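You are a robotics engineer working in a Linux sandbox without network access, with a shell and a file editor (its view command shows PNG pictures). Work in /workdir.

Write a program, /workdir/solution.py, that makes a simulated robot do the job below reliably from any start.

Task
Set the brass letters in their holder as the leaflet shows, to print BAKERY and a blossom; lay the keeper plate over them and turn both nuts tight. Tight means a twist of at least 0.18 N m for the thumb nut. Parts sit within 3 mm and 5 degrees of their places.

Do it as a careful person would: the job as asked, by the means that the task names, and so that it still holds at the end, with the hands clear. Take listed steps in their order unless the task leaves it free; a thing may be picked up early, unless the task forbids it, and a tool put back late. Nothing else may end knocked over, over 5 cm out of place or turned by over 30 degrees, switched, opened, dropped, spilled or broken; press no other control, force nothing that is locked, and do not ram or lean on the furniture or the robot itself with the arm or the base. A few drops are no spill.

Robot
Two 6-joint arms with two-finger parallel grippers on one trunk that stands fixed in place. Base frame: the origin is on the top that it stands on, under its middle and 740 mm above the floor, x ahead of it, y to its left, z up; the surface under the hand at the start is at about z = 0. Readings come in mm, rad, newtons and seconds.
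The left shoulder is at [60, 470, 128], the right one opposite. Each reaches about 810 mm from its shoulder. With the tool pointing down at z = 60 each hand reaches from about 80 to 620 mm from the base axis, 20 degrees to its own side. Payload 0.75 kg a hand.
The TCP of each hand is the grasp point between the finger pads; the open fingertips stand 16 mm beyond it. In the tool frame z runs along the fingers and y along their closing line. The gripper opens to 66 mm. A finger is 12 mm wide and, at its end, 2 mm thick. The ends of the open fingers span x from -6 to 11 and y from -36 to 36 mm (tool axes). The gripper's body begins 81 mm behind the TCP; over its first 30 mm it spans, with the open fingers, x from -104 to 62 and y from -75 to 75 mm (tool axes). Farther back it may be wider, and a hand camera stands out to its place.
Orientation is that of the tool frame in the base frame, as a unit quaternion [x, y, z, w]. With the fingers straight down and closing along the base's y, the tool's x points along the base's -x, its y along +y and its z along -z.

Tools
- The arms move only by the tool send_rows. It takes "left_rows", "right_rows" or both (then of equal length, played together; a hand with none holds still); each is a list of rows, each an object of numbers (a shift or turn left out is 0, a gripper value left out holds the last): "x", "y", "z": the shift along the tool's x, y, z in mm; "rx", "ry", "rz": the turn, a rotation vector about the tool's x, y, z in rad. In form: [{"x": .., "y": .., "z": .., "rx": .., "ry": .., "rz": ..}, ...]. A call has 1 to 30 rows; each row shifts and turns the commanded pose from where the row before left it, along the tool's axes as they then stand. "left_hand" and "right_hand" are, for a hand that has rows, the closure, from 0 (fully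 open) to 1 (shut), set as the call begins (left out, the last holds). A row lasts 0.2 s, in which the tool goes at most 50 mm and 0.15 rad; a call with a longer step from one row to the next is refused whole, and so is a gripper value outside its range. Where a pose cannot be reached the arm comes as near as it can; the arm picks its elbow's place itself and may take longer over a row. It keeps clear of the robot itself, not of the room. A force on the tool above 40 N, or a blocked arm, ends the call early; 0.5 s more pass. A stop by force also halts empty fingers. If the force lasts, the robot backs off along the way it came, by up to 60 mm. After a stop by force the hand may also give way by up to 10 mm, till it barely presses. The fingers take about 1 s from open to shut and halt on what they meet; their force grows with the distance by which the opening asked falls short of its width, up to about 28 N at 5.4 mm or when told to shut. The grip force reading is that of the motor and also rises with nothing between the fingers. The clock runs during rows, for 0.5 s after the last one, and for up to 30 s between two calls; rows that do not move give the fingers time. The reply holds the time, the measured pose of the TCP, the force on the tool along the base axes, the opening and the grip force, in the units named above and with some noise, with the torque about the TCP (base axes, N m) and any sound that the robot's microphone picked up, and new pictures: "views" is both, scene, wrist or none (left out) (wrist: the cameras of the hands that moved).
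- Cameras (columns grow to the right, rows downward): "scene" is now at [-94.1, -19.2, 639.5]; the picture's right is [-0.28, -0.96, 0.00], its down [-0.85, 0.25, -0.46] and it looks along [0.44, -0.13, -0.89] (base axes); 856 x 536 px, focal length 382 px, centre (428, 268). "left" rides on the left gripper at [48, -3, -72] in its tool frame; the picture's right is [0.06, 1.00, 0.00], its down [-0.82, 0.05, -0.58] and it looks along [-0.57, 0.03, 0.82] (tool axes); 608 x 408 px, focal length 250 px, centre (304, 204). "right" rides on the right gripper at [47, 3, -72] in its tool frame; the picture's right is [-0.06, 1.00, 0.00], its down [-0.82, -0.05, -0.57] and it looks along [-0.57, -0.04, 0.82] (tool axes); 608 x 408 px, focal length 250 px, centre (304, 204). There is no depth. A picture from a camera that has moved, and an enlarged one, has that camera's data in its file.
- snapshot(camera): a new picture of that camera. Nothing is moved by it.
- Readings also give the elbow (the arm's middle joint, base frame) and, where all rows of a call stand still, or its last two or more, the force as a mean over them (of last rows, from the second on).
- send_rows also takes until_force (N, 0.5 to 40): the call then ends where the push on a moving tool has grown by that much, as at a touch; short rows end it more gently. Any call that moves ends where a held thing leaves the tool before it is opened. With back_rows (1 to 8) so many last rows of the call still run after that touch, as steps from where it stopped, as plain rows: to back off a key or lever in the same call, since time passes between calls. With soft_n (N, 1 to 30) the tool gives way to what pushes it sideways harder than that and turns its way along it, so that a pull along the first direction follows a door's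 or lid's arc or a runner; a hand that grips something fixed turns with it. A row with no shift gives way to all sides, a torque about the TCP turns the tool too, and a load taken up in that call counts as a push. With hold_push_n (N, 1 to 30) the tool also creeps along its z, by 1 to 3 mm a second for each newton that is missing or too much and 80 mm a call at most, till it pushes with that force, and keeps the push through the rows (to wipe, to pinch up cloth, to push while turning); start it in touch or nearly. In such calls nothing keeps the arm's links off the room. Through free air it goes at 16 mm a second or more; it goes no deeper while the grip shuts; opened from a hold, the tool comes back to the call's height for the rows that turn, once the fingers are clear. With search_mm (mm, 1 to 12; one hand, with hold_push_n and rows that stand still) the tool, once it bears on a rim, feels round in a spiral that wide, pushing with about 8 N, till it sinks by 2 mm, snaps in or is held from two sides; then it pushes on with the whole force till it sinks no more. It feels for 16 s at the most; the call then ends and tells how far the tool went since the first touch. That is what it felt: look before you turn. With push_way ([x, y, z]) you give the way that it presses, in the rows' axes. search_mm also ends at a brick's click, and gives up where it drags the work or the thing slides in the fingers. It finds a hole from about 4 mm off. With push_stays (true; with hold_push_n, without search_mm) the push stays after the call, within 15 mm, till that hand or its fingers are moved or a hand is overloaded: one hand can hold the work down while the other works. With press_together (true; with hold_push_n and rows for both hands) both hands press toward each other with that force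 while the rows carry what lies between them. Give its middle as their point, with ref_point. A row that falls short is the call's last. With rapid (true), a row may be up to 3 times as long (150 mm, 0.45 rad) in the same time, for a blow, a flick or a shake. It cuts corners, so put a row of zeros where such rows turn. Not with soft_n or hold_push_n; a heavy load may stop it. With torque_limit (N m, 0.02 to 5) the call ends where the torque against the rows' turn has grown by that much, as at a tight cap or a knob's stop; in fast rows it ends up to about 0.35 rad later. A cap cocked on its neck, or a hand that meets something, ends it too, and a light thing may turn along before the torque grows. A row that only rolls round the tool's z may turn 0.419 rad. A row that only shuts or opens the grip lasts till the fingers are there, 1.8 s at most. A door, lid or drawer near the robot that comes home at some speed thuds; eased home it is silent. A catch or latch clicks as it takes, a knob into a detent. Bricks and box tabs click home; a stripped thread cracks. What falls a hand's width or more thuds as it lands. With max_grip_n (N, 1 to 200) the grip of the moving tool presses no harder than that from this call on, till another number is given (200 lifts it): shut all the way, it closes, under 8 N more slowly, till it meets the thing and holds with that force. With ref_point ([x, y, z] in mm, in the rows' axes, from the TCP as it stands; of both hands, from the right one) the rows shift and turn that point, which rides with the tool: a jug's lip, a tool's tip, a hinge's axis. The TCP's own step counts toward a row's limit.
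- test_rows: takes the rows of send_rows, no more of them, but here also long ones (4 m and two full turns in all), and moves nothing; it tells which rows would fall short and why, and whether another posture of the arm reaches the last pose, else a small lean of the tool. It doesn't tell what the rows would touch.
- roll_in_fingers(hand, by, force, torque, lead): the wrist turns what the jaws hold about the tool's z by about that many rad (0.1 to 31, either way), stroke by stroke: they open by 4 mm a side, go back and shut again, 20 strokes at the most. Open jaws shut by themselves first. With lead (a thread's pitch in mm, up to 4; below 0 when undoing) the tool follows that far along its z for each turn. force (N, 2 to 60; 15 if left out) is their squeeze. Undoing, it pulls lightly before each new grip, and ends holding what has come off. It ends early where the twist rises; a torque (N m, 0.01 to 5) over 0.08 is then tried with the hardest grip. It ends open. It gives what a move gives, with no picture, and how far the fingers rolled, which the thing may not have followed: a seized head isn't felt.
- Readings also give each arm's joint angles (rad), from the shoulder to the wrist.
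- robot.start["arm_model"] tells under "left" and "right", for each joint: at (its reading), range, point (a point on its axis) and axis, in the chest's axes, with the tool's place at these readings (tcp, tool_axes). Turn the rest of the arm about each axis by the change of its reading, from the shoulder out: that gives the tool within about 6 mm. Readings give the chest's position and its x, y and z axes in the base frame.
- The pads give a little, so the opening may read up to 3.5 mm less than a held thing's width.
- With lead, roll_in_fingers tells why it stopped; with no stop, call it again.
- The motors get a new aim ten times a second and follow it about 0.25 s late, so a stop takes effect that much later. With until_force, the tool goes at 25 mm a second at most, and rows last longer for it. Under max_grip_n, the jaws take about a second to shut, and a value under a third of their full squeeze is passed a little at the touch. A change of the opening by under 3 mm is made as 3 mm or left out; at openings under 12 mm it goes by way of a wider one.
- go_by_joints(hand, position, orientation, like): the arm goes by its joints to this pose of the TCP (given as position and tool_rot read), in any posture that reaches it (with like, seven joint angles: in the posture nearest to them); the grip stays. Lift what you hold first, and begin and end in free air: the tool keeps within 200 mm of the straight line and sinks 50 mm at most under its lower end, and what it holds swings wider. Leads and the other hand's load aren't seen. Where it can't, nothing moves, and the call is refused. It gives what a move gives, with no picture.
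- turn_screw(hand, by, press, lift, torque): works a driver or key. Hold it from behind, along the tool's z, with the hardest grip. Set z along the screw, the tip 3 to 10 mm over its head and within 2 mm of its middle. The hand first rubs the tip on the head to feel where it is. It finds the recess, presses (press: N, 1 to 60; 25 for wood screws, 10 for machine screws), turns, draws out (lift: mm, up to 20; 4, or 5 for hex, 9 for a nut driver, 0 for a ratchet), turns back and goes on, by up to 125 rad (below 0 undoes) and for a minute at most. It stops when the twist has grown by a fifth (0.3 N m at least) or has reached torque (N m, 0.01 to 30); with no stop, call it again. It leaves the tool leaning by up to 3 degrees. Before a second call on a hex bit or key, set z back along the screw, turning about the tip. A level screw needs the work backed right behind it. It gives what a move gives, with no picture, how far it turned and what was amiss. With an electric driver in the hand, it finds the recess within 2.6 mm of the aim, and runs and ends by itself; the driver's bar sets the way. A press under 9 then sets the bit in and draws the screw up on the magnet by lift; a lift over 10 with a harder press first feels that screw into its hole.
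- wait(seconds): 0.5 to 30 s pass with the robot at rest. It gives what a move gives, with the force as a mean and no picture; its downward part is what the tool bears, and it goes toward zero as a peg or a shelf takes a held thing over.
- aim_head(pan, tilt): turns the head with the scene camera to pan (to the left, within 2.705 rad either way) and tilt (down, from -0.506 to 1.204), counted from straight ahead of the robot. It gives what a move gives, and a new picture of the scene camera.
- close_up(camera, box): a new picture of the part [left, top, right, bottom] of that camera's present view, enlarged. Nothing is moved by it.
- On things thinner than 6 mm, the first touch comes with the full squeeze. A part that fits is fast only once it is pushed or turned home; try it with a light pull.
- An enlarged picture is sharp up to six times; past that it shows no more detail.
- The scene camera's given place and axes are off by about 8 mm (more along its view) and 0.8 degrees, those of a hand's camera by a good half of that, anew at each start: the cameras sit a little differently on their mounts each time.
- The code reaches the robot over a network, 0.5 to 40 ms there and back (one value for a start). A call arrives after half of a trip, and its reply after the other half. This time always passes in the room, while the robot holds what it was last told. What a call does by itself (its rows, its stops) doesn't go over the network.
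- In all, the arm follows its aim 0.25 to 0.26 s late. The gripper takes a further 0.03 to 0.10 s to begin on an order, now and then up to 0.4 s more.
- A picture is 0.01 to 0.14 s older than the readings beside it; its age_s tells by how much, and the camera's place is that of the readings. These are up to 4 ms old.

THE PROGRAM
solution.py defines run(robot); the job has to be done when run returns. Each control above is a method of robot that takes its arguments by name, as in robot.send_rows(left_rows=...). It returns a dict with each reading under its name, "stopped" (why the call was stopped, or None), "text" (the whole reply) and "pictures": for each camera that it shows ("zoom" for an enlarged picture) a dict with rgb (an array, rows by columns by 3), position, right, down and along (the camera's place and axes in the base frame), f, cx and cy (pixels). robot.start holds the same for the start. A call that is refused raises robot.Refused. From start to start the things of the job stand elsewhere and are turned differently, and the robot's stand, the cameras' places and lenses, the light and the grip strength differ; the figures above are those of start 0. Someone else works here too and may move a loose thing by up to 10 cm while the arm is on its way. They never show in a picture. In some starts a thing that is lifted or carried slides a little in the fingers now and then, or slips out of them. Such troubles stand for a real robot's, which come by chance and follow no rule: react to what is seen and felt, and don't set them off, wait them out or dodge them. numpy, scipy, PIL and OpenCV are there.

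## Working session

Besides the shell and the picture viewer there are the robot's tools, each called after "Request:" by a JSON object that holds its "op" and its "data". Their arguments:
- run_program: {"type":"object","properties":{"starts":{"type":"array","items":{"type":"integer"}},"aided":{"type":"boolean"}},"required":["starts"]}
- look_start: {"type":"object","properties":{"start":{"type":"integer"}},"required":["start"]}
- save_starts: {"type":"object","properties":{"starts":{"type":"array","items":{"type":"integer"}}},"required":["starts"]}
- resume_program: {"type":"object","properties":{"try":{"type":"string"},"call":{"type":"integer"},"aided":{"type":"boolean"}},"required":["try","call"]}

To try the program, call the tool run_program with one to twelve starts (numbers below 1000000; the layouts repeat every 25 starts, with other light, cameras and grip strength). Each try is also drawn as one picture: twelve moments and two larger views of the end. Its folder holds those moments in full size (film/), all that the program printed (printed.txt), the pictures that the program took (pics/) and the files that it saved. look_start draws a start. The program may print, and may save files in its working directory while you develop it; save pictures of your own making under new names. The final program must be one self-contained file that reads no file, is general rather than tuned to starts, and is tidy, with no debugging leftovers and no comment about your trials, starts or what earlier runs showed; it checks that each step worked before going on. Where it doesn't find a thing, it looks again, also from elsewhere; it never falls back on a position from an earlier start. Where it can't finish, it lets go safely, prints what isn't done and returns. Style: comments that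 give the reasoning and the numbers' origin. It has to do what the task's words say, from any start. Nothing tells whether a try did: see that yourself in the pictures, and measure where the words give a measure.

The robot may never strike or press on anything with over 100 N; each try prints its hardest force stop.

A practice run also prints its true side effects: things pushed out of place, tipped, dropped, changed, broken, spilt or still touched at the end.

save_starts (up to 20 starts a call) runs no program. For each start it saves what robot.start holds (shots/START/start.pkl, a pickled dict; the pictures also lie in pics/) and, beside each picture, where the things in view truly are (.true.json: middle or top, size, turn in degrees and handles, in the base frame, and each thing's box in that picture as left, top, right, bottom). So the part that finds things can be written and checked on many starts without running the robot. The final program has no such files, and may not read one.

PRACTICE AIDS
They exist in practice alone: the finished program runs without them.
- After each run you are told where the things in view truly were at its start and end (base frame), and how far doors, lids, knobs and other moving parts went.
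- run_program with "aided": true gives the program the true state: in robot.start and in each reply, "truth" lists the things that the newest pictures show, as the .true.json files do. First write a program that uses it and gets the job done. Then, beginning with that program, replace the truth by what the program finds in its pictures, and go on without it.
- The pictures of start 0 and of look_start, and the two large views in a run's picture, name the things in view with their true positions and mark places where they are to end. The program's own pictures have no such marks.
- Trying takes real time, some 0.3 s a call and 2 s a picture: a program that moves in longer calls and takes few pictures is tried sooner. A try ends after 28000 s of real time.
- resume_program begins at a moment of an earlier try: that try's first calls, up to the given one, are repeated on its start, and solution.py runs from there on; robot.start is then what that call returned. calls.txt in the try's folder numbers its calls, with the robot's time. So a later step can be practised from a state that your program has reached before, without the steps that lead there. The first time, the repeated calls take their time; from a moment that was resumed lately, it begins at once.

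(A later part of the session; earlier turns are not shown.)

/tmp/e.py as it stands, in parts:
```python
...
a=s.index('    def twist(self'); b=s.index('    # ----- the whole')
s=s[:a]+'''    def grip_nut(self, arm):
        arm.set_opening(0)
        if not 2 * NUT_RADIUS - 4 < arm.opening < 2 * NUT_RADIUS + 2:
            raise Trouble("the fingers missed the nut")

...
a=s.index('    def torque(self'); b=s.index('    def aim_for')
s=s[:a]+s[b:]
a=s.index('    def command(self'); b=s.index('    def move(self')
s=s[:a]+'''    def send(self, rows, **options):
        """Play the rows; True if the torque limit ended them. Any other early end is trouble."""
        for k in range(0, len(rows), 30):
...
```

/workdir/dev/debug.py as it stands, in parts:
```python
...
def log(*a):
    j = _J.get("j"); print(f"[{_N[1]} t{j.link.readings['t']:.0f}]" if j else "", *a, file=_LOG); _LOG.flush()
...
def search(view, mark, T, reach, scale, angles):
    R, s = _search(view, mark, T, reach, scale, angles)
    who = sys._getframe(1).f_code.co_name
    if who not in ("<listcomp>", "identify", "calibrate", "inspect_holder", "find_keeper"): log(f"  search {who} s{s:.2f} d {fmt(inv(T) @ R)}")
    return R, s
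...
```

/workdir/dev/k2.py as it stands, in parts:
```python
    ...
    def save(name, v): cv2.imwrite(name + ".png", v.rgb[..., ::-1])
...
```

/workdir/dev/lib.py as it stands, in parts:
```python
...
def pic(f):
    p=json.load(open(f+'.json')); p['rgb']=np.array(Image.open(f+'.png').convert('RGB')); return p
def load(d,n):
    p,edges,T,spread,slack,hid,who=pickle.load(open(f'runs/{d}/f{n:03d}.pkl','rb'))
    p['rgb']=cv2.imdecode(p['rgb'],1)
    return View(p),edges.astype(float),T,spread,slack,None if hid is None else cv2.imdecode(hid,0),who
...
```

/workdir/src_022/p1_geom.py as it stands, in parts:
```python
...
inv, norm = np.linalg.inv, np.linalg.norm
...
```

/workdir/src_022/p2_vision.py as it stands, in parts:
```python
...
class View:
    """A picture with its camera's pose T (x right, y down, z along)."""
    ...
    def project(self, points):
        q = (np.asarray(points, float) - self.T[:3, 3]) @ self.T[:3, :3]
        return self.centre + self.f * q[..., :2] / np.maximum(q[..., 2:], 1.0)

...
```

```bash
cd /workdir; ls runs/029_start15 | grep -v '^f[0-9]' ; sed -n 434,442p runs/029_start15/calls.txt | cut -c1-300; python3 - <<'E'
import glob,re,numpy as np
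for d in sorted(glob.glob('runs/02[29]*')+glob.glob('runs/01[79]*')):
    L=open(d+'/log.txt').read().split('\n'); v=[]
    for i,l in enumerate(L):
        if 'opening 0' in l and 'move right' in L[i+1]:
            m=re.search(r'F\[(.*)\]',L[i+1]); v.append(float(m.group(1).split()[2]))
    print(d,v)
E
```

```text
calls.txt
film
film.png
log.txt
pics
printed.txt
solution.py
434 633.4 s close_up
435 634.5 s send_rows
436 637.2 s send_rows
437 637.2 s close_up
438 638.5 s send_rows
439 638.5 s close_up
440 639.9 s send_rows
441 643.3 s send_rows
442 643.3 s close_up
runs/017_start0 [-4.1, -4.1, -4.5, -3.4, -3.5, -3.4, -4.5, -4.2, -3.5]
runs/017_start15 [-3.4, -3.9, -5.1, -4.2, -4.9, -4.1, -3.6, -4.2, -2.8, -4.2, -3.2, -4.5, -4.1, -2.7, -4.9]
runs/017_start4 [-2.5, -4.4, -3.2, -3.7, -3.1, -3.3, -4.2, -4.2, -4.3, -3.2, -2.0, -3.8, -3.0, -2.8, -3.7, -4.0]
runs/019_start0 [-4.7, -5.2, -4.6, -4.1, -3.9, -3.8, -3.6, -4.4, -4.1, -4.7, -4.6]
runs/022_start12 [-4.2, -3.8, -4.0, -4.8, -4.2]
runs/022_start15 [-3.1, -4.6, -3.9, -4.0, -3.9, -3.9, -3.7, -3.8, -4.5, -3.7, -3.5, -3.5]
runs/022_start2 []
runs/022_start3 [-4.4, -4.3, -2.9, -4.7, -4.4, -3.6, -5.0, -4.6, -4.6, -3.9, -3.3]
runs/022_start5 [-3.4, -3.5, -3.1, -4.1, -4.6, -4.7, -3.5, -3.7, -4.4, -5.3, -3.6, -3.9]
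runs/022_start7 [-4.0]
runs/029_start12 [-3.7, -2.7, -3.8, -4.4, -3.9]
runs/029_start15 [-4.3, -3.5, -4.0, -3.9, -4.2, -4.4, -4.3, -4.3, -3.8, -4.3]
runs/029_start2 [-3.1, -4.3, -3.6, -4.2, -3.0, -3.3, -3.7, -4.3, -4.5, -4.8, -4.0]
runs/029_start3 [-5.4, -3.5, -3.5, -4.0, -3.7, -3.9]
runs/029_start4 [-2.5, -3.9, -3.7, -2.8, -3.6, -4.1, -4.0, -4.3, -4.0, -2.8, -3.8]
runs/029_start7 [-3.1, -3.5, -3.4, -3.2, -2.5, -3.7, -4.4, -4.0, -4.2, -4.0, -3.3, -3.3]
```

```bash
cd /workdir; for s in 2 7 4; do echo == $s; awk '/NUT tip/{p=1} p' runs/029_start$s/log.txt | grep -B12 'NUT catch' | grep -E 'move|level|NUT|holder q' | cut -c1-170; done
```

```text
== 2
[539 t778]   fit151 sight_holder q0.90 d [0.1 0.3 0. ] r[-0.  0. -0.]
[539 t778]   level [ 155.3 -108.1   21.3] h-90.1 tilt[0. 0.] bias [-1.6 -0.   0.6] load [104.2   0.1  16. ] r[-0.2 -0.1 -0. ]
[540 t780]  move right [ 155.5 -210.9   49.8] err [0.2 0.5 0.4] r[ 0.  -0.2  0.3] F[0.6 0.2 7. ]
[542 t782]   fit153 sight_holder q1.00 d [-0.6  0.7 -4.2] r[-0.   0.   0.6]
[542 t782]   level [ 157.2 -107.6   17.1] h-90.1 tilt[0. 0.] bias [-1.7 -0.  -0. ] load [103.9  -1.4  14. ] r[  0.6  -0.1 -62.4]
[544 t784]   fit155 sight_holder q1.00 d [ 0.3  1.8 -3.3] r[-0.   0.  -0.1]
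[544 t784]   level [ 156.9 -108.4   18. ] h-90.1 tilt[0. 0.] bias [-1.7 -0.   0.1] load [104.   -1.7  14.3] r[  0.5  -0.7 -62.6]
[545 t785] NUT catch False
== 7
[534 t796]   fit126 sight_holder q0.99 d [ 0.3 -0.1  0.2] r[-0.   0.1  0.1]
[534 t796]   level [155.1 -53.7  21.1] h-90.0 tilt[0. 0.] bias [-1.8  1.1  0.7] load [104.1   0.5  16.3] r[ 0.2 -0.2 -0.1]
[535 t797]  move right [ 155.5 -155.8   51.1] err [-0.2  0.5  0.9] r[-0.2 -0.2  0.4] F[ 0.6 -0.6  7.4]
[537 t800]   fit128 sight_holder q1.00 d [-0.3  1.2 -4.1] r[-0.  0. -0.]
[537 t800]   level [156.3 -53.4  17. ] h-90.0 tilt[0. 0.] bias [-1.9  1.1  0.7] load [103.7  -1.4  14.5] r[  0.7  -0.5 -62. ]
[541 t802]   fit130 sight_holder q0.98 d [-0.   0.6 -2. ] r[-0.   0.  -0.1]
[541 t802]   level [155.6 -53.6  19.1] h-90.0 tilt[0. 0.] bias [-1.9  1.1  0.8] load [103.6  -1.5  14.7] r[  0.4  -1.1 -62.6]
[542 t804] NUT catch False
[558 t822]   fit146 sight_holder q0.93 d [0.6 1.3 1.5] r[ 0.  -0.1 -0.4]
[558 t822]   level [155.1 -58.3  27.3] h-90.0 tilt[-0. -0.] bias [-1.6  1.1  1.2] load [104.    0.2  12.6] r[ 0.3 -1.1  0.5]
[559 t823]  move right [ 155.7 -163.8   61.3] err [-0.1  1.7  2. ] r[-0.4 -0.3  0.8] F[ 1.4 -1.7  7.2]
[561 t826]   fit148 sight_holder q0.93 d [-3.  -1.6 -4.1] r[-0.  -0.   1.5]
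[561 t826]   level [156.2 -55.3  23.2] h-90.0 tilt[-0.  0.] bias [-1.6  1.1 -0.3] load [104.5  -2.3  15.9] r[  1.4  -1.3 -63.4]
[565 t828]   fit150 sight_holder q0.92 d [-1.3  1.1 -1.5] r[-0.  -0.   0.2]
[565 t828]   level [156.6 -57.   25.8] h-90.0 tilt[-0.  0.] bias [-1.6  1.1 -0.5] load [104.6  -3.   16.9] r[  1.3  -2.6 -63.9]
[566 t829] NUT catch False
== 4
[543 t751]   fit172 sight_holder q1.00 d [-0.   0.   0.2] r[ 0.  -0.  -0.1]
[543 t751]   level [113.8 -60.   22.1] h-89.9 tilt[-0. -0.] bias [ 0.4  0.8 -1. ] load [104.1   0.   14.6] r[ 0.   0.1 -0.1]
[544 t752]  move right [ 113.8 -162.7   51.7] err [-0.4  0.   1.9] r[ 0.1 -0.   0.3] F[ 0.8 -0.8  3.3]
[546 t755]   fit174 sight_holder q1.00 d [ 0.3  0.7 -1.6] r[-0.   0.  -0.1]
[546 t755]   level [114.3 -60.3  20.4] h-89.9 tilt[0. 0.] bias [ 0.4  0.8 -1. ] load [103.5  -1.5  13.4] r[ -0.   -0.2 -61.3]
[548 t756]   fit176 sight_holder q1.00 d [ 0.2  0.7 -0.8] r[-0.  0.  0.]
[548 t756]   level [114.6 -60.2  21.3] h-89.9 tilt[0. 0.] bias [ 0.4  0.8 -1. ] load [103.4  -1.4  13.5] r[  0.3  -0.1 -61.5]
[549 t757] NUT catch True
[703 t1051]   fit209 sight_holder q0.96 d [ 0.1  0.1 -0.2] r[-0.  -0.  -0.1]
[703 t1051]   level [112.9 -60.   22.9] h-90.2 tilt[-0.  0.] bias [ 0.6  1.4 -0.3] load [-101.2    0.    16.9] r[-0.   0.3  0.1]
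[704 t1052]  move right [113.5  42.4  53. ] err [-0.6 -0.2  1.4] r[0.1 0.  0.3] F[0.7 0.6 5.4]
[706 t1055]   fit211 sight_holder q0.85 d [ 1.   0.3 -1.3] r[-0.  -0.   0.2]
[706 t1055]   level [113.  -60.9  21.6] h-90.2 tilt[-0.  0.] bias [ 0.7  1.3 -0.5] load [-102.6   -1.4   13.3] r[ -0.5  -0.4 -61.8]
[710 t1058]   fit213 sight_holder q0.86 d [ 1.1 -0.7  0.7] r[-0.  -0.   0.2]
[710 t1058]   level [111.9 -61.   23.5] h-90.2 tilt[-0.  0.] bias [ 0.7  1.3 -0.7] load [-102.6   -1.5   13.9] r[ -0.6  -0.1 -62.1]
[711 t1059] NUT catch False
[713 t1063]   fit215 sight_holder q0.94 d [ 0.2 -0.7 -0.1] r[-0.1 -0.  -0.2]
[713 t1063]   level [112.7 -60.1  22.8] h-90.2 tilt[-0.  0.] bias [ 0.7  1.2 -0.5] load [-101.8    0.    12.2] r[ 0.2 -0.3  0.3]
[714 t1064]  move right [113.3  41.9  54.2] err [-0.3  0.5  1.8] r[-0.1 -0.4  0.1] F[0.2 4.  7.7]
[716 t1066]   fit217 sight_holder q0.84 d [ 0.6  0.4 -1.3] r[-0.1 -0.  -0. ]
[716 t1066]   level [113.1 -60.8  21.4] h-90.2 tilt[-0.  0.] bias [ 0.8  1.1 -0.4] load [-102.6   -1.3   13.4] r[ -0.2  -0.3 -61.6]
[720 t1069]   fit219 sight_holder q0.87 d [ 1.  -0.1  1.2] r[-0.  -0.   0.2]
[720 t1069]   level [112.3 -61.2  24. ] h-90.2 tilt[-0.  0.] bias [ 0.8  1.1 -0.6] load [-102.6   -1.5   14.1] r[ -0.4  -0.1 -61.9]
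[721 t1071] NUT catch False
```

```bash
cd /workdir; awk -F'[][ ]' '$2>=333 && $2<=355' runs/029_start3/log.txt | cut -c1-200; echo; awk -F'[][ ]' '$2>=294 && $2<=307' runs/029_start12/log.txt | cut -c1-420
```

```text
[333 t496] PICK right Y [132.4  71.1  -0. ] h179.2 tilt[-0. -0.] hold [-4.3  0.  26.5] r[-0.  0.  0.]
[335 t507]  move right [136.7  71.   69. ] err [-0.4 -0.6  0.4] r[-0.1 -0.   0.5] F[1.7 1.2 1.7]
[336 t509]  opening 35.2 -> 35.3 f0.0
[337 t511]  settle right [136.7  71.   64. ] err [ 1.2 -0.4 -0.8] r[-0.3  0.1 -0.3] lead [-5.4 -1.4 -4.3] F[-0.5 -2.2  1.1]
[338 t511]   search sight s0.96 d [-3.3  3.3 -0. ] r[-0.  0.  0.]
[338 t511]   fit67 sight q0.90 d [-0.  -0.2 -0.5] r[-0.2 -0.3 -0.5]
[338 t511]   level [136.   67.6  -0.5] h178.7 tilt[0. 0.] bias [ 1.8  1.3 -3. ]
[339 t513]  settle right [140.3  67.5  43.5] err [-0.1 -0.   0.6] r[-0.   0.2  0.2] lead [-5.2 -1.4 -5. ] F[1.  0.2 2.3]
[340 t513]   fit68 sight q0.90 d [-0.  -0.1 -0.2] r[-0.2 -0.2  0.1]
[340 t513]   level [136.2  67.6  -0.8] h178.8 tilt[0. 0.] bias [ 1.6  1.1 -3. ]
[341 t514]  move right [140.5  67.5  25.7] err [ 0.1  0.7 -0.9] r[-0.1 -0.2  0.3] F[0.3 2.3 1.4]
[342 t516]  opening 0.0 -> 20.1 f33.3
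[343 t517]  move right [140.5  67.2  77.4] err [ -1.4  -5.4 -21.5] r[-2.4  0.4  0. ] F[-0.1 -1.2 -3.9]
[344 t517]   fit69 check_grip q0.86 d [-0.2 -0.1  0.4] r[0.1 0.1 0.2]
[344 t517]   grip [  4.3  -0.1 -22.8] r[-0.1 -0.2 -0.2] w20.1
[345 t519]   reply send_rows {} | right joints allow a turn about the tool's z of: [1.92, -4.014] stopped in row 5 (right hand): the held thing left the tool; the commanded pose is now the measured on
[345 t519] TROUBLE the right arm didn't get there: stopped in row 5 (right hand): the held thing left the tool; the commanded pose is now the measured one
[346 t521]  opening 14.0 -> 13.9 f0.0
[347 t522]  move right [154.   44.4 122.6] err [ -2.7  -2.2 -16.2] r[-1.4  0.5  0.4] F[-0.8 -1.7 -3.2]
[349 t530]  move right [ 270. -470.  220.] err [-10.2  -1.1 -13.7] r[1.5 1.3 0.6] F[-1.7  0.2 -3.2]
[355 t531] SURVEY holder [ 160.3 -110.1   21. ] h-89.9 tilt[-0. -0.] keeper [278.8 -20.7  14. ] h-74.0 tilt[-0.  0.] cov False nuts [] leaflet [ 400.  -192.5    0. ] h-84.0 tilt[0. 0.]
[355 t531]    seated B:-0.03,-0.4,0.5 A:-0.20,-0.4,0.2 K:-0.17,-0.3,0.2 E:0.03,-0.3,0.5 R:-0.09,-0.3,0.3
[355 t531]    loose ?:-99,-376,-0 ?:-77,-340,-0 nut:246,-207,0 blo:29,-117,-109 ?:383,10,-0 ?:161,54,-0 P:70,80,-86 nut:241,179,-0 ?:-91,420,-0 ?:137,420,-0
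[355 t531] TROUBLE the Y is not in sight

[294 t395] PICK left Y [ 73.1 356.3  -0. ] h146.5 tilt[-0. -0.] hold [-9.9  5.7 24.4] r[ -7.5 -28.  -29.4]
[295 t402]  move left [ 78.2 346.1  67. ] err [-1.9 -0.6 -3.6] r[-0.5 -0.9 -0.1] F[-0.4  0.2  2.3]
[296 t404]  opening 42.2 -> 42.3 f0.0
[297 t406]  settle left [ 78.2 346.1  62. ] err [-0.9 -1.2 -4.1] r[-0.6 -0.5  0.1] lead [-1.9  2.5 -1.9] F[1.5 0.  2.5]
[298 t406]   search sight s0.92 d [4. 4. 0.] r[ 0. -0.  6.]
[298 t406]   fit64 sight q0.88 d [-0.5 -0.4  2.7] r[-1.7  1.3 -0. ]
[298 t406]   level [ 66.3 354.5   2.9] h152.5 tilt[ 0. -0.] bias [-0.8 -0.1  0. ]
[299 t408]  settle left [ 72.5 344.8  44.9] err [ 0.1 -1.4  1.1] r[-0.   0.2  0. ] lead [-2.   3.9 -3. ] F[ 1.1 -0.2  2.6]
[300 t408]   fit65 sight q0.93 d [ 0.7 -0.   0.4] r[ 0.5 -0.9  0.1]
[300 t408]   level [ 66.5 354.9   3.2] h152.6 tilt[-0.  0.] bias [-0.7 -1.1  0. ]
[301 t410]  settle left [ 72.6 345.2  45.3] err [ 0.2 -0.2 -0.8] r[ 0.1 -0.1 -0. ] lead [-2.1  3.4 -1.7] F[ 1.6 -1.5  0.8]
[302 t410]   fit66 sight q0.94 d [-0.1 -0.1  0.1] r[-0.1 -0.1 -0.1]
[302 t410]   level [ 66.6 354.8   3.3] h152.5 tilt[ 0. -0.] bias [-0.9 -1.1  0. ]
[303 t411]  move left [ 72.8 345.1  27.7] err [ 0.8 -0.4  0.6] r[-0.2 -0.4  0.1] F[-1.3 -1.   1.8]
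[304 t413]  opening 0.0 -> 26.8 f32.2
[305 t414]   reply send_rows {} | left hand out of reach, approached as far as the arm can: row 2 (row 2: the arm would meet the robot's body; short by 5.0 mm and 0.0 rad) left joints allow a turn about the tool's z of: [0.349, 0.0]
[305 t414] TROUBLE the left arm didn't get there: out of reach
[306 t415]   reply send_rows {} | left hand out of reach, approached as far as the arm can: row 1 (row 1: the arm would meet the robot's body; short by 11.0 mm and 0.0 rad) left joints allow a turn about the tool's z of: [0.349, 0.0]
[306 t415] TROUBLE the left arm didn't get there: out of reach
[307 t416]   reply send_rows {} | left hand out of reach, approached as far as the arm can: row 1 (row 1: the arm would meet the robot's body; short by 11.0 mm and 0.0 rad) left joints allow a turn about the tool's z of: [0.349, 0.0]
[307 t416] TROUBLE the left arm didn't get there: out of reach
```

```bash
cd /workdir; grep -l "left the tool\|slipped" runs/*/log.txt runs/*/printed.txt | head -30; ls runs | tr '\n' ' '; python3 - <<'E'
import glob,re,numpy as np
for d in sorted(glob.glob('runs/0[12]*')):
    try: L=open(d+'/log.txt').read().split('\n')
    except: continue
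    n=0; part=''; ev=[]
    for i,l in enumerate(L):
        if 'PICK' in l: n+=1; part=l.split()[4]
        m=re.search(r'\[(\d+) .*check_grip q(\S+) d \[(.*?)\] r\[(.*?)\]',l)
        if m:
            dd=np.array(m.group(3).split(),float); r=np.array(m.group(4).split(),float)
            if np.linalg.norm(dd)>2.5 or np.linalg.norm(r)>4: ev.append(f'{m.group(1)}:{part}{dd}{r}')
    if n>3: print(d,n,ev[:5])
E
```

```text
runs/017_start0/log.txt
runs/017_start15/log.txt
runs/018_start0/log.txt
runs/022_start15/log.txt
runs/022_start5/log.txt
runs/029_start2/log.txt
runs/029_start3/log.txt
runs/029_start4/log.txt
runs/029_start7/log.txt
runs/017_start0/printed.txt
runs/022_start15/printed.txt
runs/029_start2/printed.txt
runs/029_start3/printed.txt
runs/029_start4/printed.txt
runs/029_start7/printed.txt
002_start1 004_start5 005_start10 006_start5 007_start10 008_start35 009_start10 010_start0 010_start1 010_start12 010_start15 010_start16 010_start19 010_start3 010_start4 011_start0 012_start0 013_start0 014_start0 015_start0 016_start0 017_start0 017_start15 017_start4 018_start0 019_start0 020_start0 021_start0 022_start12 022_start15 022_start2 022_start3 022_start5 022_start7 023_start12 024_start12 025_start5 026_start5 027_start5 028_start5 029_start12 029_start15 029_start2 029_start3 029_start4 029_start7 runs/011_start0 18 ['280:B[0.9 0.1 4.1][ 0.4 -0.3  0.4]', '419:E[-0.4  0.   3.3][0.3 0.2 0.1]']
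runs/013_start0 12 ['183:E[-0.1 -0.1  2.8][ 0.   0.2 -0.1]']
runs/017_start0 13 ['371:keeper[-0.3 -0.1 -0.9][-0.2 -9.5 -0.4]', '386:keeper[ 0.5  0.2 -0.7][  0.7 -10.    0.2]', '437:keeper[0.  0.1 3.1][-0.  -0.   0.8]']
runs/017_start15 20 []
runs/017_start4 21 ['361:keeper[-5.1  0.1  5.8][ 0.3 -3.6 -0.8]']
runs/018_start0 7 ['33:keeper[1.  0.2 1. ][-5.  -0.   0.1]', '111:keeper[ 9.5  0.5 -1.4][ 3.8  0.7 -0.2]', '118:keeper[2.3 1.1 0.6][1.4 3.  0. ]']
runs/019_start0 14 ['50:keeper[-3.1 -0.9  1.9][-0.  -1.5 -0.6]', '53:keeper[ 4.7  0.1 -0.6][-0.   6.6  0.3]', '91:keeper[ 5.3 -0.  -0.2][0.  4.  0.1]', '96:keeper[14.1  0.3 -2.7][0.  9.5 0.8]', '98:keeper[ 6.1  0.2 -1.3][0.  9.7 1. ]']
runs/021_start0 10 ['40:keeper[ 6.4  0.  -0.9][0.  6.1 0.5]', '84:keeper[-1.8 -0.9 -5.2][-0.  -2.9 -1.7]', '127:keeper[6.7 0.4 0.8][-0.   3.3  0.6]', '130:keeper[-6.1 -0.3  0.5][ 0.  -1.9 -0.4]', '133:keeper[-0.4 -1.3 -6.5][-0.  -2.8 -3.6]']
runs/022_start12 16 []
runs/022_start15 17 ['324:blossom[-0.6  0.2 -2.9][0.5 2.2 0. ]']
runs/022_start3 16 ['222:E[-0.3  0.1 -2.5][0.2 0.9 0. ]']
runs/022_start5 19 []
runs/029_start12 9 []
runs/029_start15 13 ['445:nut[ 1.9 -0.1  3.9][ 0.5 -0.5 -0. ]']
runs/029_start2 16 ['547:nut[-4.2 -0.2 -5.7][ 0.1 -0.6 -0. ]']
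runs/029_start3 12 []
runs/029_start4 16 ['394:keeper[ 5.6 -0.3  6.8][-0.  -1.7 -0.8]', '503:keeper[-14.    0.1  -1. ][ 0.  -4.6  0. ]']
runs/029_start7 16 ['233:E[ 0.3 -2.6 -1.9][-7.8 -0.5  0.6]']
```

```bash
cd /workdir; ls runs/029_start3/pics | tail -50 | tr '\n' ' '; cat dev/lib.py; cat dev/sv.py
```

```text
398_zoom.json 398_zoom.png 399_scene.json 399_scene.png 400_zoom.json 400_zoom.png 401_zoom.json 401_zoom.png 402_zoom.json 402_zoom.png 403_scene.json 403_scene.png 404_zoom.json 404_zoom.png 405_zoom.json 405_zoom.png 406_zoom.json 406_zoom.png 407_scene.json 407_scene.png 408_zoom.json 408_zoom.png 409_zoom.json 409_zoom.png 410_scene.json 410_scene.png 411_zoom.json 411_zoom.png 412_zoom.json 412_zoom.png 413_zoom.json 413_zoom.png 414_scene.json 414_scene.png 415_zoom.json 415_zoom.png 416_zoom.json 416_zoom.png 417_zoom.json 417_zoom.png 418_zoom.json 418_zoom.png 419_scene.json 419_scene.png 420_zoom.json 420_zoom.png 421_zoom.json 421_zoom.png 422_zoom.json 422_zoom.png import json,glob,sys,re,pickle
from PIL import Image
exec(''.join(open(f).read()+'\n' for f in sorted(glob.glob('/workdir/src/p*.py'))))
np.set_printoptions(precision=2, suppress=True, linewidth=220)
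def pic(f):
    p=json.load(open(f+'.json')); p['rgb']=np.array(Image.open(f+'.png').convert('RGB')); return p
def load(d,n):
    p,edges,T,spread,slack,hid,who=pickle.load(open(f'runs/{d}/f{n:03d}.pkl','rb'))
    p['rgb']=cv2.imdecode(p['rgb'],1)
    return View(p),edges.astype(float),T,spread,slack,None if hid is None else cv2.imdecode(hid,0),who
def overlay(view,edges,R,hidden=None,k=2):
    im = cv2.resize(view.rgb[..., ::-1], None, fx=k, fy=k, interpolation=cv2.INTER_CUBIC)
    c = crossings(view, edges, R, 2, hidden)
    for (u, v), ok in zip(c[1], (c[4] * (np.abs(c[3]) < 1.3)).max(1) > 0.25):
        cv2.circle(im, (int((u + .5) * k), int((v + .5) * k)), 1, (255, 255, 0) if ok else (0, 0, 255), -1)
    return im
def fmt(T): return f"{T[:3,3]} r{np.degrees(rotvec(T))}"
import sys,glob,re
from PIL import Image
# sv.py run_start:call ...  -> the holder zoom of the survey that ended at that call
def names(d,call,k=2):
    sv=[int(m.group(1)) for m in re.finditer(r'^\[(\d+) t\d+\] SURVEY',open(f'runs/{d}/log.txt').read(),re.M)]
    i=min(range(len(sv)),key=lambda i:abs(sv[i]-call))
    fs=sorted(glob.glob(f'runs/{d}/pics/*.png'),key=lambda f:int(f.split('/')[-1].split('_')[0]))
    sc=[j for j,f in enumerate(fs) if f.endswith('scene.png')][1:]
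    return fs[sc[i]+k]
if __name__=='__main__':
    full='-f' in sys.argv
    A=[a.split(':') for a in sys.argv[1:] if ':' in a]
    ims=[Image.open(names(a[0],int(a[1]),0 if full else 2)).convert('RGB') for a in A]
    if not full: ims=[i.crop((78,148,778,388)) for i in ims]
    w,h=ims[0].size; cols=min(len(ims),2); rows=-(-len(ims)//cols)
    im=Image.new('RGB',(w*cols,h*rows))
    for i,x in enumerate(ims): im.paste(x,((i%cols)*w,(i//cols)*h))
    im.save('pics/a.png')
```

```bash
cd /workdir; grep -h -B3 "left the tool\|slipped" runs/017_start0/log.txt runs/017_start15/log.txt runs/018_start0/log.txt runs/022_start15/log.txt runs/022_start5/log.txt | grep -v TROUBLE | cut -c1-210 | head -40; python3 - <<'E'
from PIL import Image
ims=[Image.open(f'/workdir/runs/029_start3/pics/{n}.png').convert('RGB') for n in ('419_scene','420_zoom','421_zoom','422_zoom')]
import glob,json
for f in sorted(glob.glob('/workdir/runs/029_start3/pics/3[89]?_zoom.json')): print(f[-14:],json.load(open(f))['f'],end='; ')
E
```

```text
[438 t655]  move right [ 160.7 -109.    80.8] err [ -4.   -3.5 -10.3] r[-1.4  0.2  0.7] F[ 0.2  3.4 -4.8]
[438 t655] PUT right [ 255.2 -193.1   14. ] h-91.0 tilt[-0.  0.]
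[439 t658]   reply send_rows {} | right joints allow a turn about the tool's z of: [3.491, -2.443] stopped in row 8 (right hand): the held thing left the tool; the commanded pose is now the measured one
--
    ~~~~~~~~~~~~^^^^^^^^^^^^^^^^^^^^^^^^^^^^^^^^^^^^^^^^^
  File "solution.py", line 661, in command
    raise Trouble(f"the {self.side} arm was stopped: {reply['stopped']}")
<run_path>.Trouble: the right arm was stopped: stopped in row 8 (right hand): the held thing left the tool; the commanded pose is now the measured one
--
[495 t796]   torque 0.22 q7 -2.463
[495 t796] NUT twist 0.17
[496 t798]  opening 0.0 -> 24.4
[497 t799]   reply send_rows {'torque_limit': 0.18} | right joints allow a turn about the tool's z of: [4.887, -1.047] stopped in row 3 (right hand): the held thing left the tool; the commanded pose is now the 
--
[120 t726]   fit32 sight_holder q0.93 d [-0.2 -0.4 -0.1] r[ 0.   0.1 -0.1]
[120 t726]   level [ 160.9 -113.2   24.5] h-90.5 tilt[ 0. -0.] bias [ 2.  -2.2 -0. ] load [5.2 0.5 6.3] r[2.5 3.2 0.9]
[120 t726] DOWN [5.2 0.5 6.3 2.5 3.2 0.9]
[121 t729]   reply send_rows {} | right joints allow a turn about the tool's z of: [3.316, -2.618] stopped in row 7 (right hand): the held thing left the tool; the commanded pose is now the measured one
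--
[377 t591]   level [ -26.9 -332.7    3.3] h-77.5 tilt[ 0. -0.] bias [ 0.3  0.9 -0. ]
[378 t592]  move right [ -27.2 -331.2   22.8] err [1.3 0.4 0.6] r[ 0.3  0.1 -0.4] F[0.9 1.9 2.1]
[379 t594]  opening 0.0 -> 24.4
[380 t596]   reply send_rows {} | right joints allow a turn about the tool's z of: [2.618, -3.316] stopped in row 4 (right hand): the held thing left the tool; the commanded pose is now the measured one
--
[695 t1025]   torque 0.18 q7 -2.484
[695 t1025] NUT twist 0.18
[696 t1026]  opening 0.0 -> 24.6
[697 t1029]   reply send_rows {'torque_limit': 0.18} | right joints allow a turn about the tool's z of: [4.363, -1.571] stopped in row 6 (right hand): the held thing left the tool; the commanded pose is now the
--
[821 t1150]   torque 0.23 q7 -2.482
[821 t1150] NUT twist 0.17
[822 t1152]  opening 0.0 -> 25.0
[823 t1157]   reply send_rows {'torque_limit': 0.18} | right joints allow a turn about the tool's z of: [3.142, -2.793] stopped in row 12 (right hand): the held thing left the tool; the commanded pose is now th
--
[1320 t1793]   torque 0.17 q7 0.831
[1320 t1793] NUT twist 0.19
[1321 t1795]  opening 0.0 -> 24.0
[1322 t1797]   reply send_rows {'torque_limit': 0.18} | right joints allow a turn about the tool's z of: [1.222, -2.793] stopped in row 5 (right hand): the held thing left the tool; the commanded pose is now th
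--
[1387 t1862]   torque 0.15 q7 0.829
/380_zoom.json 623.6; /388_zoom.json 1600.2; /389_zoom.json 1599.4; /390_zoom.json 2397.4; /391_zoom.json 2397.4; /392_zoom.json 2398.6; /394_zoom.json 1600.2; /395_zoom.json 1599.4; /396_zoom.json 2397.4; /397_zoom.json 2398.6; /398_zoom.json 2397.4; 
```

```bash
cd /workdir; python3 - <<'E'
exec(open('dev/lib.py').read())
import glob
out=[]
for f in sorted(glob.glob('runs/029_start3/pics/3[6-9]?_zoom.json')):
    p=json.load(open(f))
    if p['f']>2000:
        v=View(pic(f[:-5])); uv=v.project([161,54,10])
        if abs(uv[0]-428)<150 and abs(uv[1]-268)<150: print(f,uv); out.append(v.rgb)
Image.fromarray(out[0]).save('pics/a.png')
E
```

```text
runs/029_start3/pics/367_zoom.json [485.88 179.72]
runs/029_start3/pics/391_zoom.json [419.88 276.32]
```

View /workdir/pics/a.png

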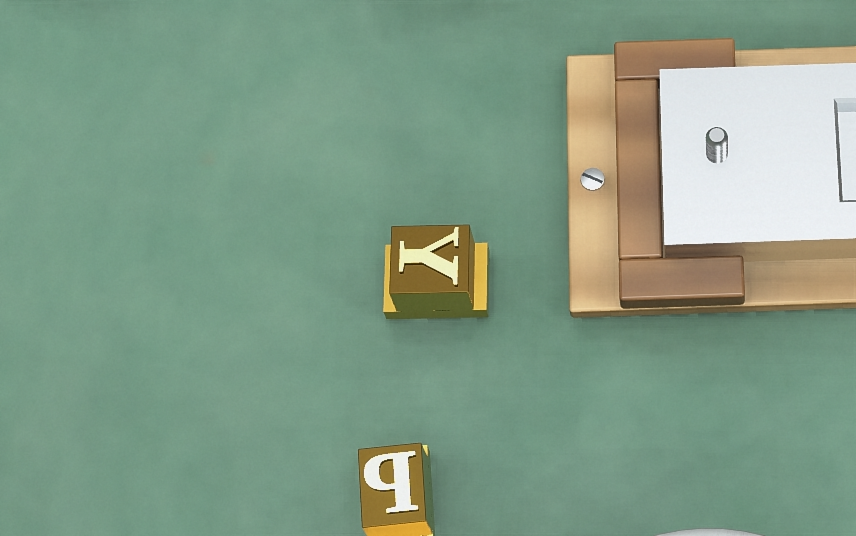

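View /workdir/runs/029_start3/pics/391_zoom.png

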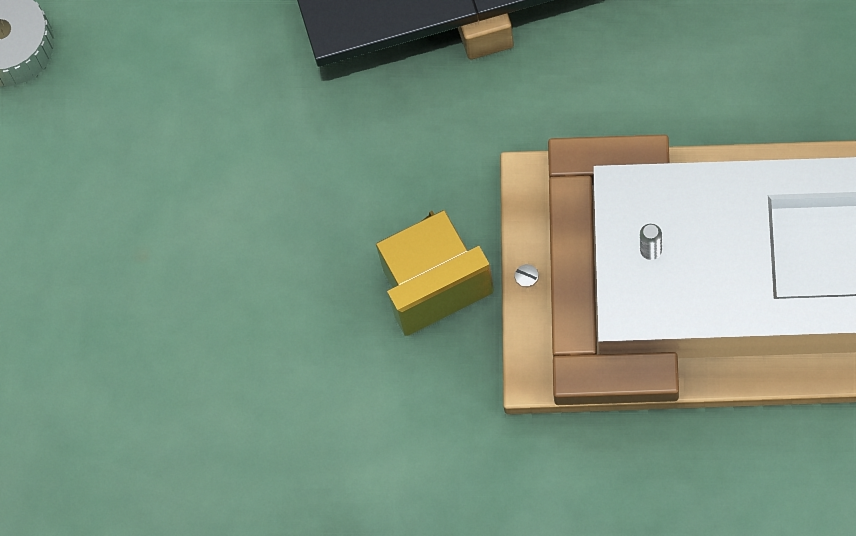

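```bash
cd /workdir; awk -F'[][ ]' '$2>=376 && $2<=480' runs/029_start2/log.txt | grep -E "seated|DOWN|move|load|grip \[" | cut -c1-175 | sed -e 's/level.*load/L/' | head -70
```

```text
[377 t562]    seated B:-0.58,-0.5,0.4 A:-0.97,-0.4,0.2 K:-0.79,-0.4,0.3 E:-0.09,-0.5,0.2 R:-0.52,-0.3,0.5 Y:-0.17,-0.3,0.4
[379 t570]  move right [   4.  -156.5   69. ] err [-2.1  1.4 -1.9] r[-0.1 -0.4  0.5] F[-0.9  0.1  2.1]
[385 t577]  move right [  -0.2 -156.6   23.7] err [0.7 0.4 0.4] r[ 0.   0.3 -0.1] F[-0.3  0.2  2.2]
[387 t581]  move right [   0.9 -156.4   78.7] err [ 0.2 -5.1 -9.7] r[-1.5 -0.3  0.4] F[-0.4  0.6 -4.3]
[388 t581]   grip [  4.7   0.  -26. ] r[0.  0.1 0.1] w20.7
[389 t584]  move right [160.1 -44.8  86.7] err [-2.7 -4.9  0.2] r[-0.7  0.6 -0.4] F[-0.9 -4.4 -1.1]
[392 t586]   grip [  4.6   0.  -25.9] r[ 0.1  0.5 -0. ] w20.7
[392 t586]   L [-57.2   5.9  32.6] r[-0.3 -0.3 -1. ]
[394 t588]   grip [  4.5   0.1 -26.2] r[ 0.2  0.2 -0.1] w20.7
[394 t588]   L [-63.6  -0.8  19.6] r[ 0.1 -0.4  0. ]
[395 t591]  move right [156.1 -45.   36.2] err [-0.9  2.8  9.1] r[ 0.4 -0.2  0.7] F[ 0.1 -2.3 15.2]
[396 t591]   grip [  4.5   0.1 -26.2] r[0.2 0.2 0. ] w20.7
[396 t591]   L [-62.9  -1.4  -0.1] r[0.1 0.5 0.8]
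[396 t591] DOWN [-2.3 -1.4  7.2]
[397 t592]  move right [156.7 -39.3  75.1] err [ -2.8  -5.  -13.9] r[-1.9  0.6  0.8] F[ 0.   0.8 -4. ]
[399 t594]   grip [  4.5   0.  -26.2] r[ 0.   0.2 -0. ] w20.7
[399 t594]   L [-63.9   0.3  19. ] r[-0.1 -0.6 -0.2]
[400 t597]  move right [156.1 -46.2  36.3] err [0.6 3.6 9.1] r[ 0.7 -0.3  0.3] F[-0.1 -1.8 15.4]
[401 t597]   grip [  4.5   0.1 -26.2] r[0.  0.2 0. ] w20.7
[401 t597]   L [-63.3   0.1  -0.2] r[0.3 0.8 0.4]
[401 t597] DOWN [-2.7  0.1  7.1]
[402 t599]  move right [156.8 -40.   75.3] err [ -1.3  -4.2 -14.4] r[-1.8  0.4  0.6] F[ 0.7 -0.1 -5. ]
[404 t601]   grip [  4.5   0.  -26.3] r[-0.1  0.1 -0. ] w20.7
[404 t601]   L [-62.8   0.4  18.4] r[-0.  -0.6 -0. ]
[405 t603]  move right [156.1 -46.4  36.6] err [1.1 3.1 9.1] r[ 0.8 -0.4  0.5] F[-0.6 -1.6 14.1]
[406 t603]   grip [  4.5   0.  -26.2] r[-0.1  0.1  0. ] w20.7
[406 t603]   L [-63.    0.3  -0.5] r[0.3 0.8 0.7]
[406 t603] DOWN [-2.4  0.3  6.8]
[407 t605]  move right [157.1 -40.3  75.8] err [ -0.6  -4.  -13.4] r[-1.7  0.2  0.2] F[-0.2  0.6 -4.1]
[409 t607]   grip [  4.5  -0.  -26.2] r[-0.2  0.2 -0. ] w20.7
[409 t607]   L [-63.7   1.4  20.9] r[-0.2 -0.1 -0.2]
[411 t609]   grip [  4.5  -0.  -26. ] r[-0.2  0.4 -0.1] w20.7
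[411 t609]   L [-64.    1.6  19.4] r[-0.1  0.3 -0.2]
[413 t612]   grip [  4.5  -0.  -26.2] r[-0.2  0.2 -0. ] w20.7
[413 t612]   L [-62.8   0.9  19.4] r[-0.  -0.4 -0.1]
[415 t614]   grip [  4.5   0.  -26.2] r[-0.1  0.2  0. ] w20.7
[415 t614]   L [-63.4   0.4  20.4] r[0.1 0.1 0.1]
[416 t616]  move right [156.4 -46.5  36.2] err [-0.1  0.9  7.8] r[ 0.4 -0.2  0.3] F[-1.  -3.9 15.9]
[417 t616]   grip [  4.5  -0.  -26.1] r[-0.1  0.2  0. ] w20.7
[417 t616]   L [-60.5  -0.5  -1.6] r[0.2 0.5 0.4]
[417 t616] DOWN [ 0.1 -0.5  5.7]
[418 t618]  move right [156.9 -40.3  75.3] err [ -1.5  -4.9 -15.1] r[-1.9  0.5  0.4] F[ 1.2 -0.7 -4.4]
[419 t619]  move right [155.4 -45.2  95.2] err [ -1.2  -4.8 -15.6] r[-1.9  0.2  0.2] F[-0.2 -0.1 -3.9]
[422 t625]  move right [  74.5 -119.9   63.4] err [-0.2  1.3 -0.1] r[ 0.1 -0.1  0.8] F[-0.2  0.1  0.4]
[424 t628]  move right [  74.5 -119.9   31.4] err [-0.3 -1.2  0. ] r[-0.2 -0.   0.1] F[-0.4  0.  -0.1]
[425 t628]  move right [  74.5 -119.9   28.4] err [-0.7 -0.8  0.1] r[-0.2 -0.   0.1] F[ 0.2 -0.4  1.5]
[426 t629]  move right [  74.5 -119.9   25.4] err [-0.2 -0.   0.4] r[-0.2 -0.   0.1] F[0.  0.3 0.5]
[427 t630]  move right [  74.5 -119.9   22.4] err [-0.2  0.2  2.1] r[-0.2 -0.   0.1] F[-0.4 -1.7  8.8]
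[428 t630]  move right [  74.5 -119.9   19.4] err [-0.2  0.8  4.5] r[-0.  -0.   0.1] F[-0.2 -3.  13.9]
[430 t635]  move right [  74.2 -118.9   69.1] err [ -1.1  -5.7 -10.1] r[-1.6  0.1  0.3] F[ 0.4  0.7 -3.8]
[431 t640]  move right [ 270. -470.  220.] err [-8.1 -2.3 -6.8] r[0.5 0.7 0.5] F[-2.4  2.  -2.4]
[437 t641]    seated B:-0.53,-0.5,0.4 A:-0.55,-0.4,0.5 K:-0.03,-0.4,0.2 E:0.03,-0.3,0.4 R:-0.03,-0.2,0.3 Y:0.00,-0.1,0.2
[439 t651]  move right [  77.4 -119.1   69. ] err [-1.1 -0.7  1.3] r[-0.2  0.1  0.8] F[0.9 0.6 1.4]
[445 t658]  move right [  73.  -118.5   24.5] err [-0.4 -0.1 -0.6] r[-0.1 -0.1  0.1] F[-0.4 -1.4  0.7]
[447 t661]  move right [  72.6 -119.3   78.2] err [ -1.6  -5.6 -11.3] r[-1.6  0.2  0.2] F[ 0.8  0.7 -4.5]
[448 t661]   grip [  3.5  -0.2 -25.2] r[-0.9 -0.  -0.1] w20.7
[449 t665]  move right [159.9 -47.8  85.9] err [-4.5 -4.1 -1.9] r[-0.9 -0.   0.6] F[-1.6 -4.7 -1.7]
[452 t667]   grip [  3.4  -0.1 -25.2] r[-0.7  0.3 -0.2] w20.7
[452 t667]   L [-56.3   3.2  30.7] r[ 0.3 -1.  -0.2]
[454 t670]   grip [  3.3  -0.1 -25.6] r[-0.6 -0.1 -0.2] w20.7
[454 t670]   L [-62.2   1.1  21.5] r[ 0.3 -0.5  0.1]
[456 t672]   grip [  3.3  -0.1 -25.6] r[-0.6 -0.2 -0.2] w20.7
[456 t672]   L [-60.2   0.3  19.8] r[-0.2 -0.2 -0.1]
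[457 t674]  move right [156.  -48.2  35.6] err [-0.   1.7  7.6] r[ 0.3 -0.1  0.5] F[-1.  -3.6 15.2]
[458 t674]   grip [  3.3  -0.1 -25.6] r[-0.6 -0.2 -0.2] w20.7
[458 t674]   L [-59.3  -0.5  -1.7] r[0.2 0.3 0.7]
[458 t674] DOWN [-0.8 -0.5  5.6]
[459 t676]  move right [156.6 -42.1  74.6] err [ -2.   -4.7 -14.3] r[-1.8  0.1  0.8] F[ 0.9 -0.2 -4.3]
[461 t678]   grip [  3.3  -0.1 -25.6] r[-0.6 -0.1 -0.2] w20.7
[461 t678]   L [-60.7   1.3  19.4] r[ 0.  -0.  -0.2]
```

```bash
cd /workdir; awk -F'[][ ]' '$2>=380 && $2<=518' runs/029_start4/log.txt | grep -E "seated|DOWN|move|load|grip \[" | cut -c1-175 | sed -e 's/level.*load/L/' | awk 'NR<40 || /seated/'
```

```text
[382 t575]    seated B:0.13,0.5,0.3 A:-0.00,-0.3,-0.0 K:-0.01,0.1,0.1 E:0.00,-0.3,0.4 R:-0.03,-0.2,0.2 Y:-0.02,-0.2,0.4 bl:-0.06,-0.3,0.4
[383 t584]  move right [225.3 -55.7  65. ] err [-0.8  1.9  2.8] r[-0.1  0.2  0.1] F[0.2 0.4 1.2]
[391 t593]  move right [229.3 -49.5  22.6] err [-0.6  0.7  0.4] r[-0.1  0.  -0. ] F[0.3 1.1 1.8]
[393 t597]  move right [228.3 -49.7  75.8] err [ -2.9  -5.4 -15.3] r[-2.   0.6  0.2] F[-0.1  0.5 -4.3]
[394 t597]   grip [ 9.7 -0.3 -5.5] r[ 0.  -1.6 -1. ] w45.8
[395 t599]  move right [110.7 -51.4  65.4] err [-0.4 -0.4  1.6] r[-0.  -0.2  1. ] F[0.2 1.9 0.6]
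[398 t601]   grip [ 9.7 -0.3 -5.5] r[ 0.  -1.5 -0.9] w45.8
[398 t601]   L [ 1.1 -1.9 23.7] r[ 0.2  1.3 -0.3]
[401 t603]   grip [ 9.6 -0.2 -5.6] r[ 0.  -1.5 -0.8] w45.8
[401 t603]   L [ 0.5 -0.2 20.2] r[ 0.3  0.1 -0.2]
[402 t605]  move right [113.  -51.7  39.2] err [0.1 0.2 2.8] r[ 0.3 -0.3 -0. ] F[ 1.2 -1.3  6.4]
[404 t605]   grip [ 9.5 -0.1 -5.5] r[ 0.  -1.5 -0.7] w45.8
[404 t605]   L [ 0.6 -0.1 12.7] r[ 0.3  0.2 -0. ]
[404 t605] DOWN [ 0.6 -0.1 12.7  0.3  0.2 -0. ]
[405 t606]  move right [113.  -51.7  62.2] err [ -0.6  -5.8 -14.1] r[-1.7 -0.2  0. ] F[ 0.   2.4 -3. ]
[408 t608]   grip [ 9.6 -0.2 -5.6] r[ 0.  -1.1 -0.8] w45.8
[408 t608]   L [ 1.1 -0.  18.4] r[-0.   0.6  0. ]
[409 t609]  move right [113.4 -52.1  39.3] err [-0.8  1.5  3.7] r[ 0.8 -0.2  0.5] F[0.8 0.  5. ]
[411 t609]   grip [ 9.6 -0.1 -5.9] r[ 0.1 -0.4 -0.6] w45.8
[411 t609]   L [-0.9 -0.2 13.2] r[0.2 1.5 0.4]
[411 t609] DOWN [-0.9 -0.2 13.2  0.2  1.5  0.4]
[412 t611]  move right [113.4 -52.1  62.3] err [ -2.   -6.6 -13.5] r[-1.9  0.1  0.5] F[ 0.4  0.7 -4. ]
[415 t613]   grip [ 9.6 -0.2 -5.7] r[ 0.1 -0.1 -0.6] w45.8
[415 t613]   L [ 1.  -1.4 19.6] r[-0.2  0.2 -0.2]
[418 t615]   grip [ 9.6 -0.1 -5.8] r[ 0.1 -0.  -0.5] w45.8
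[418 t615]   L [ 1.1 -1.1 18.2] r[-0.1 -0.1 -0.1]
[421 t617]   grip [ 9.6 -0.2 -5.7] r[ 0.1 -0.  -0.6] w45.8
[421 t617]   L [ 1.6  0.6 18.5] r[ 0.1 -0.1 -0.4]
[424 t620]   grip [ 9.6 -0.1 -5.9] r[ 0.1  0.1 -0.5] w45.8
[424 t620]   L [ 1.2 -1.3 18.7] r[ 0.   0.1 -0.1]
[427 t622]   grip [ 9.6 -0.2 -5.8] r[ 0.1  0.1 -0.5] w45.8
[427 t622]   L [ 0.1  0.  17.8] r[-0.1  0.1 -0.1]
[428 t623]  move right [113.1 -52.2  39.5] err [0.  1.4 2.7] r[0.4 0.1 0.2] F[-0.1  0.1  3.5]
[430 t623]   grip [ 9.4 -0.1 -5.7] r[ 0.1  0.  -0.4] w45.8
[430 t623]   L [-0.7  0.2 12.8] r[-0.1  0.3 -0. ]
[430 t623] DOWN [-0.7  0.2 12.8 -0.1  0.3 -0. ]
[431 t625]  move right [113.1 -52.2  62.5] err [ -0.7  -5.9 -13.1] r[-1.8  0.3  0.1] F[ 0.4  1.8 -3.9]
[434 t627]   grip [ 9.6 -0.2 -5.8] r[ 0.1  0.3 -0.5] w45.6
[434 t627]   L [ 1.6  0.8 18.1] r[0.  0.2 0. ]
[477 t666]    seated B:-0.00,0.5,0.3 A:0.01,-0.4,0.0 K:-0.01,0.0,0.0 E:0.03,-0.4,0.0 R:-0.03,-0.3,-0.1 Y:0.02,-0.2,-0.0 bl:-1.17,-0.3,0.1
[517 t715]    seated B:0.97,0.4,0.2 A:-0.12,-0.3,0.0 K:-0.02,0.1,-0.1 E:0.02,-0.3,0.3 R:-0.01,-0.2,0.1 Y:-0.01,-0.2,-0.3 bl:-1.01,-0.3,0.1
```

```bash
cd /workdir; awk -F'[][ ]' '$2>=382 && $2<=398' runs/029_start4/log.txt | cut -c1-175;  awk -F'[][ ]' '$2>=478 && $2<=496' runs/029_start4/log.txt | grep -E "fit|grip" | cut -c1-175; grep -h -A3 -E "opening 0.0 -> 4" runs/029_start{2,7,15}/log.txt | grep -E "fit|grip"
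```

```text
[382 t575] SURVEY holder [110.6 -60.1  21. ] h-90.1 tilt[-0. -0.] keeper [225.4 -60.   14. ] h-90.0 tilt[-0.  0.] cov False nuts [] leaflet [350. -50.   0.] h-96.0 tilt[0. 0.]
[382 t575]    seated B:0.13,0.5,0.3 A:-0.00,-0.3,-0.0 K:-0.01,0.1,0.1 E:0.00,-0.3,0.4 R:-0.03,-0.2,0.2 Y:-0.02,-0.2,0.4 bl:-0.06,-0.3,0.4
[382 t575]    loose ?:485,-386,-0 F:30,-331,-85 nut:285,-47,0 nut:187,93,-1 P:20,130,-86 ?:-103,420,-0 ?:-61,420,-0 ?:137,420,-0
[382 t575] PICK right keeper [225.4 -60.   14. ] h-90.0 tilt[-0.  0.] hold [-4.3  0.  14. ] r[-0.  0.  0.]
[383 t584]  move right [225.3 -55.7  65. ] err [-0.8  1.9  2.8] r[-0.1  0.2  0.1] F[0.2 0.4 1.2]
[384 t586]  opening 62.0 -> 62.4 f0.0
[385 t588]  settle right [225.3 -55.7  60. ] err [-0.8  0.1  3.1] r[-0.   0.1 -0.2] lead [-3.8  3.6 -2.4] F[ 0.3 -0.4  1.9]
[386 t588]   search sight s0.41 d [2.  1.3 0. ] r[-0.  0. -0.]
[386 t588]   fit99 sight q0.73 d [-6.3  2.4 -5.5] r[0.  0.9 0.7]
[386 t588]   level [229.  -56.6   8.5] h-89.3 tilt[0. 0.] bias [-0.7  1.6 -0.6]
[387 t590]  settle right [229.  -52.3  34.5] err [ 1.6 -0.3 -0.9] r[ 0.1 -0.   0.3] lead [-5.4  3.9 -1.5] F[0.4 0.9 2.6]
[388 t590]   fit100 sight q0.64 d [-2.8 -0.1  0. ] r[-0.   0.1  0.1]
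[388 t590]   level [228.9 -53.8   8.5] h-89.2 tilt[0. 0.] bias [-0.8  1.6 -0.6]
[389 t592]  settle right [228.9 -49.5  34.5] err [ 0.1  0.7 -1.4] r[-0.1  0.   0.1] lead [-4.7  3.  -0.5] F[-0.5 -0.1  1.3]
[390 t592]   fit101 sight q0.66 d [-0.1  0.5  0. ] r[0.  0.  0.1]
[390 t592]   level [229.4 -53.8   8.6] h-89.1 tilt[0. 0.] bias [-0.8  1.6 -0.6]
[391 t593]  move right [229.3 -49.5  22.6] err [-0.6  0.7  0.4] r[-0.1  0.  -0. ] F[0.3 1.1 1.8]
[392 t595]  opening 0.0 -> 45.8 f33.0
[393 t597]  move right [228.3 -49.7  75.8] err [ -2.9  -5.4 -15.3] r[-2.   0.6  0.2] F[-0.1  0.5 -4.3]
[394 t597]   fit102 check_grip q0.94 d [ 5.6 -0.3  6.8] r[-0.  -1.7 -0.8]
[394 t597]   grip [ 9.7 -0.3 -5.5] r[ 0.  -1.6 -1. ] w45.8
[395 t599]  move right [110.7 -51.4  65.4] err [-0.4 -0.4  1.6] r[-0.  -0.2  1. ] F[0.2 1.9 0.6]
[396 t601]  settle right [110.7 -51.4  55.4] err [ 0.6 -0.4 -2. ] r[-0.1 -0.2 -0. ] lead [-5.3  3.4  1.5] F[-0.5  0.4  0.3]
[398 t601]   fit103 check_grip q0.96 d [0. 0. 0.] r[-0.   0.   0.1]
[398 t601]   grip [ 9.7 -0.3 -5.5] r[ 0.  -1.5 -0.9] w45.8
[398 t601]   search sight_holder s0.67 d [-1.3  2.7  0. ] r[-0. -0.  0.]
[398 t601]   fit104 sight_holder q0.98 d [ 2.  -0.2  3. ] r[ 0.  -1.4  0.2]
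[398 t601]   level [113.1 -60.1  23.8] h-90.1 tilt[-0. -0.] bias [ 0.5  1.6 -0.8] load [ 1.1 -1.9 23.7] r[ 0.2  1.3 -0.3]
[481 t677]   fit145 sight q0.78 d [1.  0.4 1.8] r[-0. -1.  0.]
[483 t680]   fit146 sight q0.78 d [-0.5 -0.5 -1.1] r[ 0.   0.5 -0.1]
[485 t682]   fit147 sight q0.74 d [-0.3  0.2 -0.2] r[-0.   0.1 -0. ]
[487 t684]   fit148 sight q0.78 d [ 0.1 -0.3  0.1] r[ 0.  -0.1 -0. ]
[491 t688]   fit149 check_grip q0.92 d [ 0.9 -0.   0.4] r[0.  0.5 0. ]
[491 t688]   grip [  4.9  -0.  -13.1] r[-0.1  0.9 -0.3] w47.3
[495 t693]   fit150 check_grip q0.95 d [0. 0. 0.] r[0. 0. 0.]
[495 t693]   grip [  5.    0.  -13.1] r[-0.1  0.9 -0.3] w47.3
[495 t693]   fit151 sight_holder q0.96 d [ 0.9 -0.1  2.6] r[ 0.5  0.5 -0.1]
[490 t722]   fit130 check_grip q0.89 d [0.7 0.3 1. ] r[-0.   0.4  0.1]
[490 t722]   grip [  4.4   0.3 -11.7] r[-0.1  0.5 -0.1] w47.6
[450 t684]   fit100 check_grip q0.83 d [ 0.2 -0.  -0.6] r[ 0.   0.8 -0.1]
[450 t684]   grip [  5.1  -0.  -14.7] r[-0.3  1.  -0.5] w47.4
[378 t566]   fit87 check_grip q0.83 d [0.6 0.  0. ] r[-0.   0.8  0.2]
[378 t566]   grip [  4.8   0.  -14.8] r[-0.1  1.  -0.3] w47.4
```

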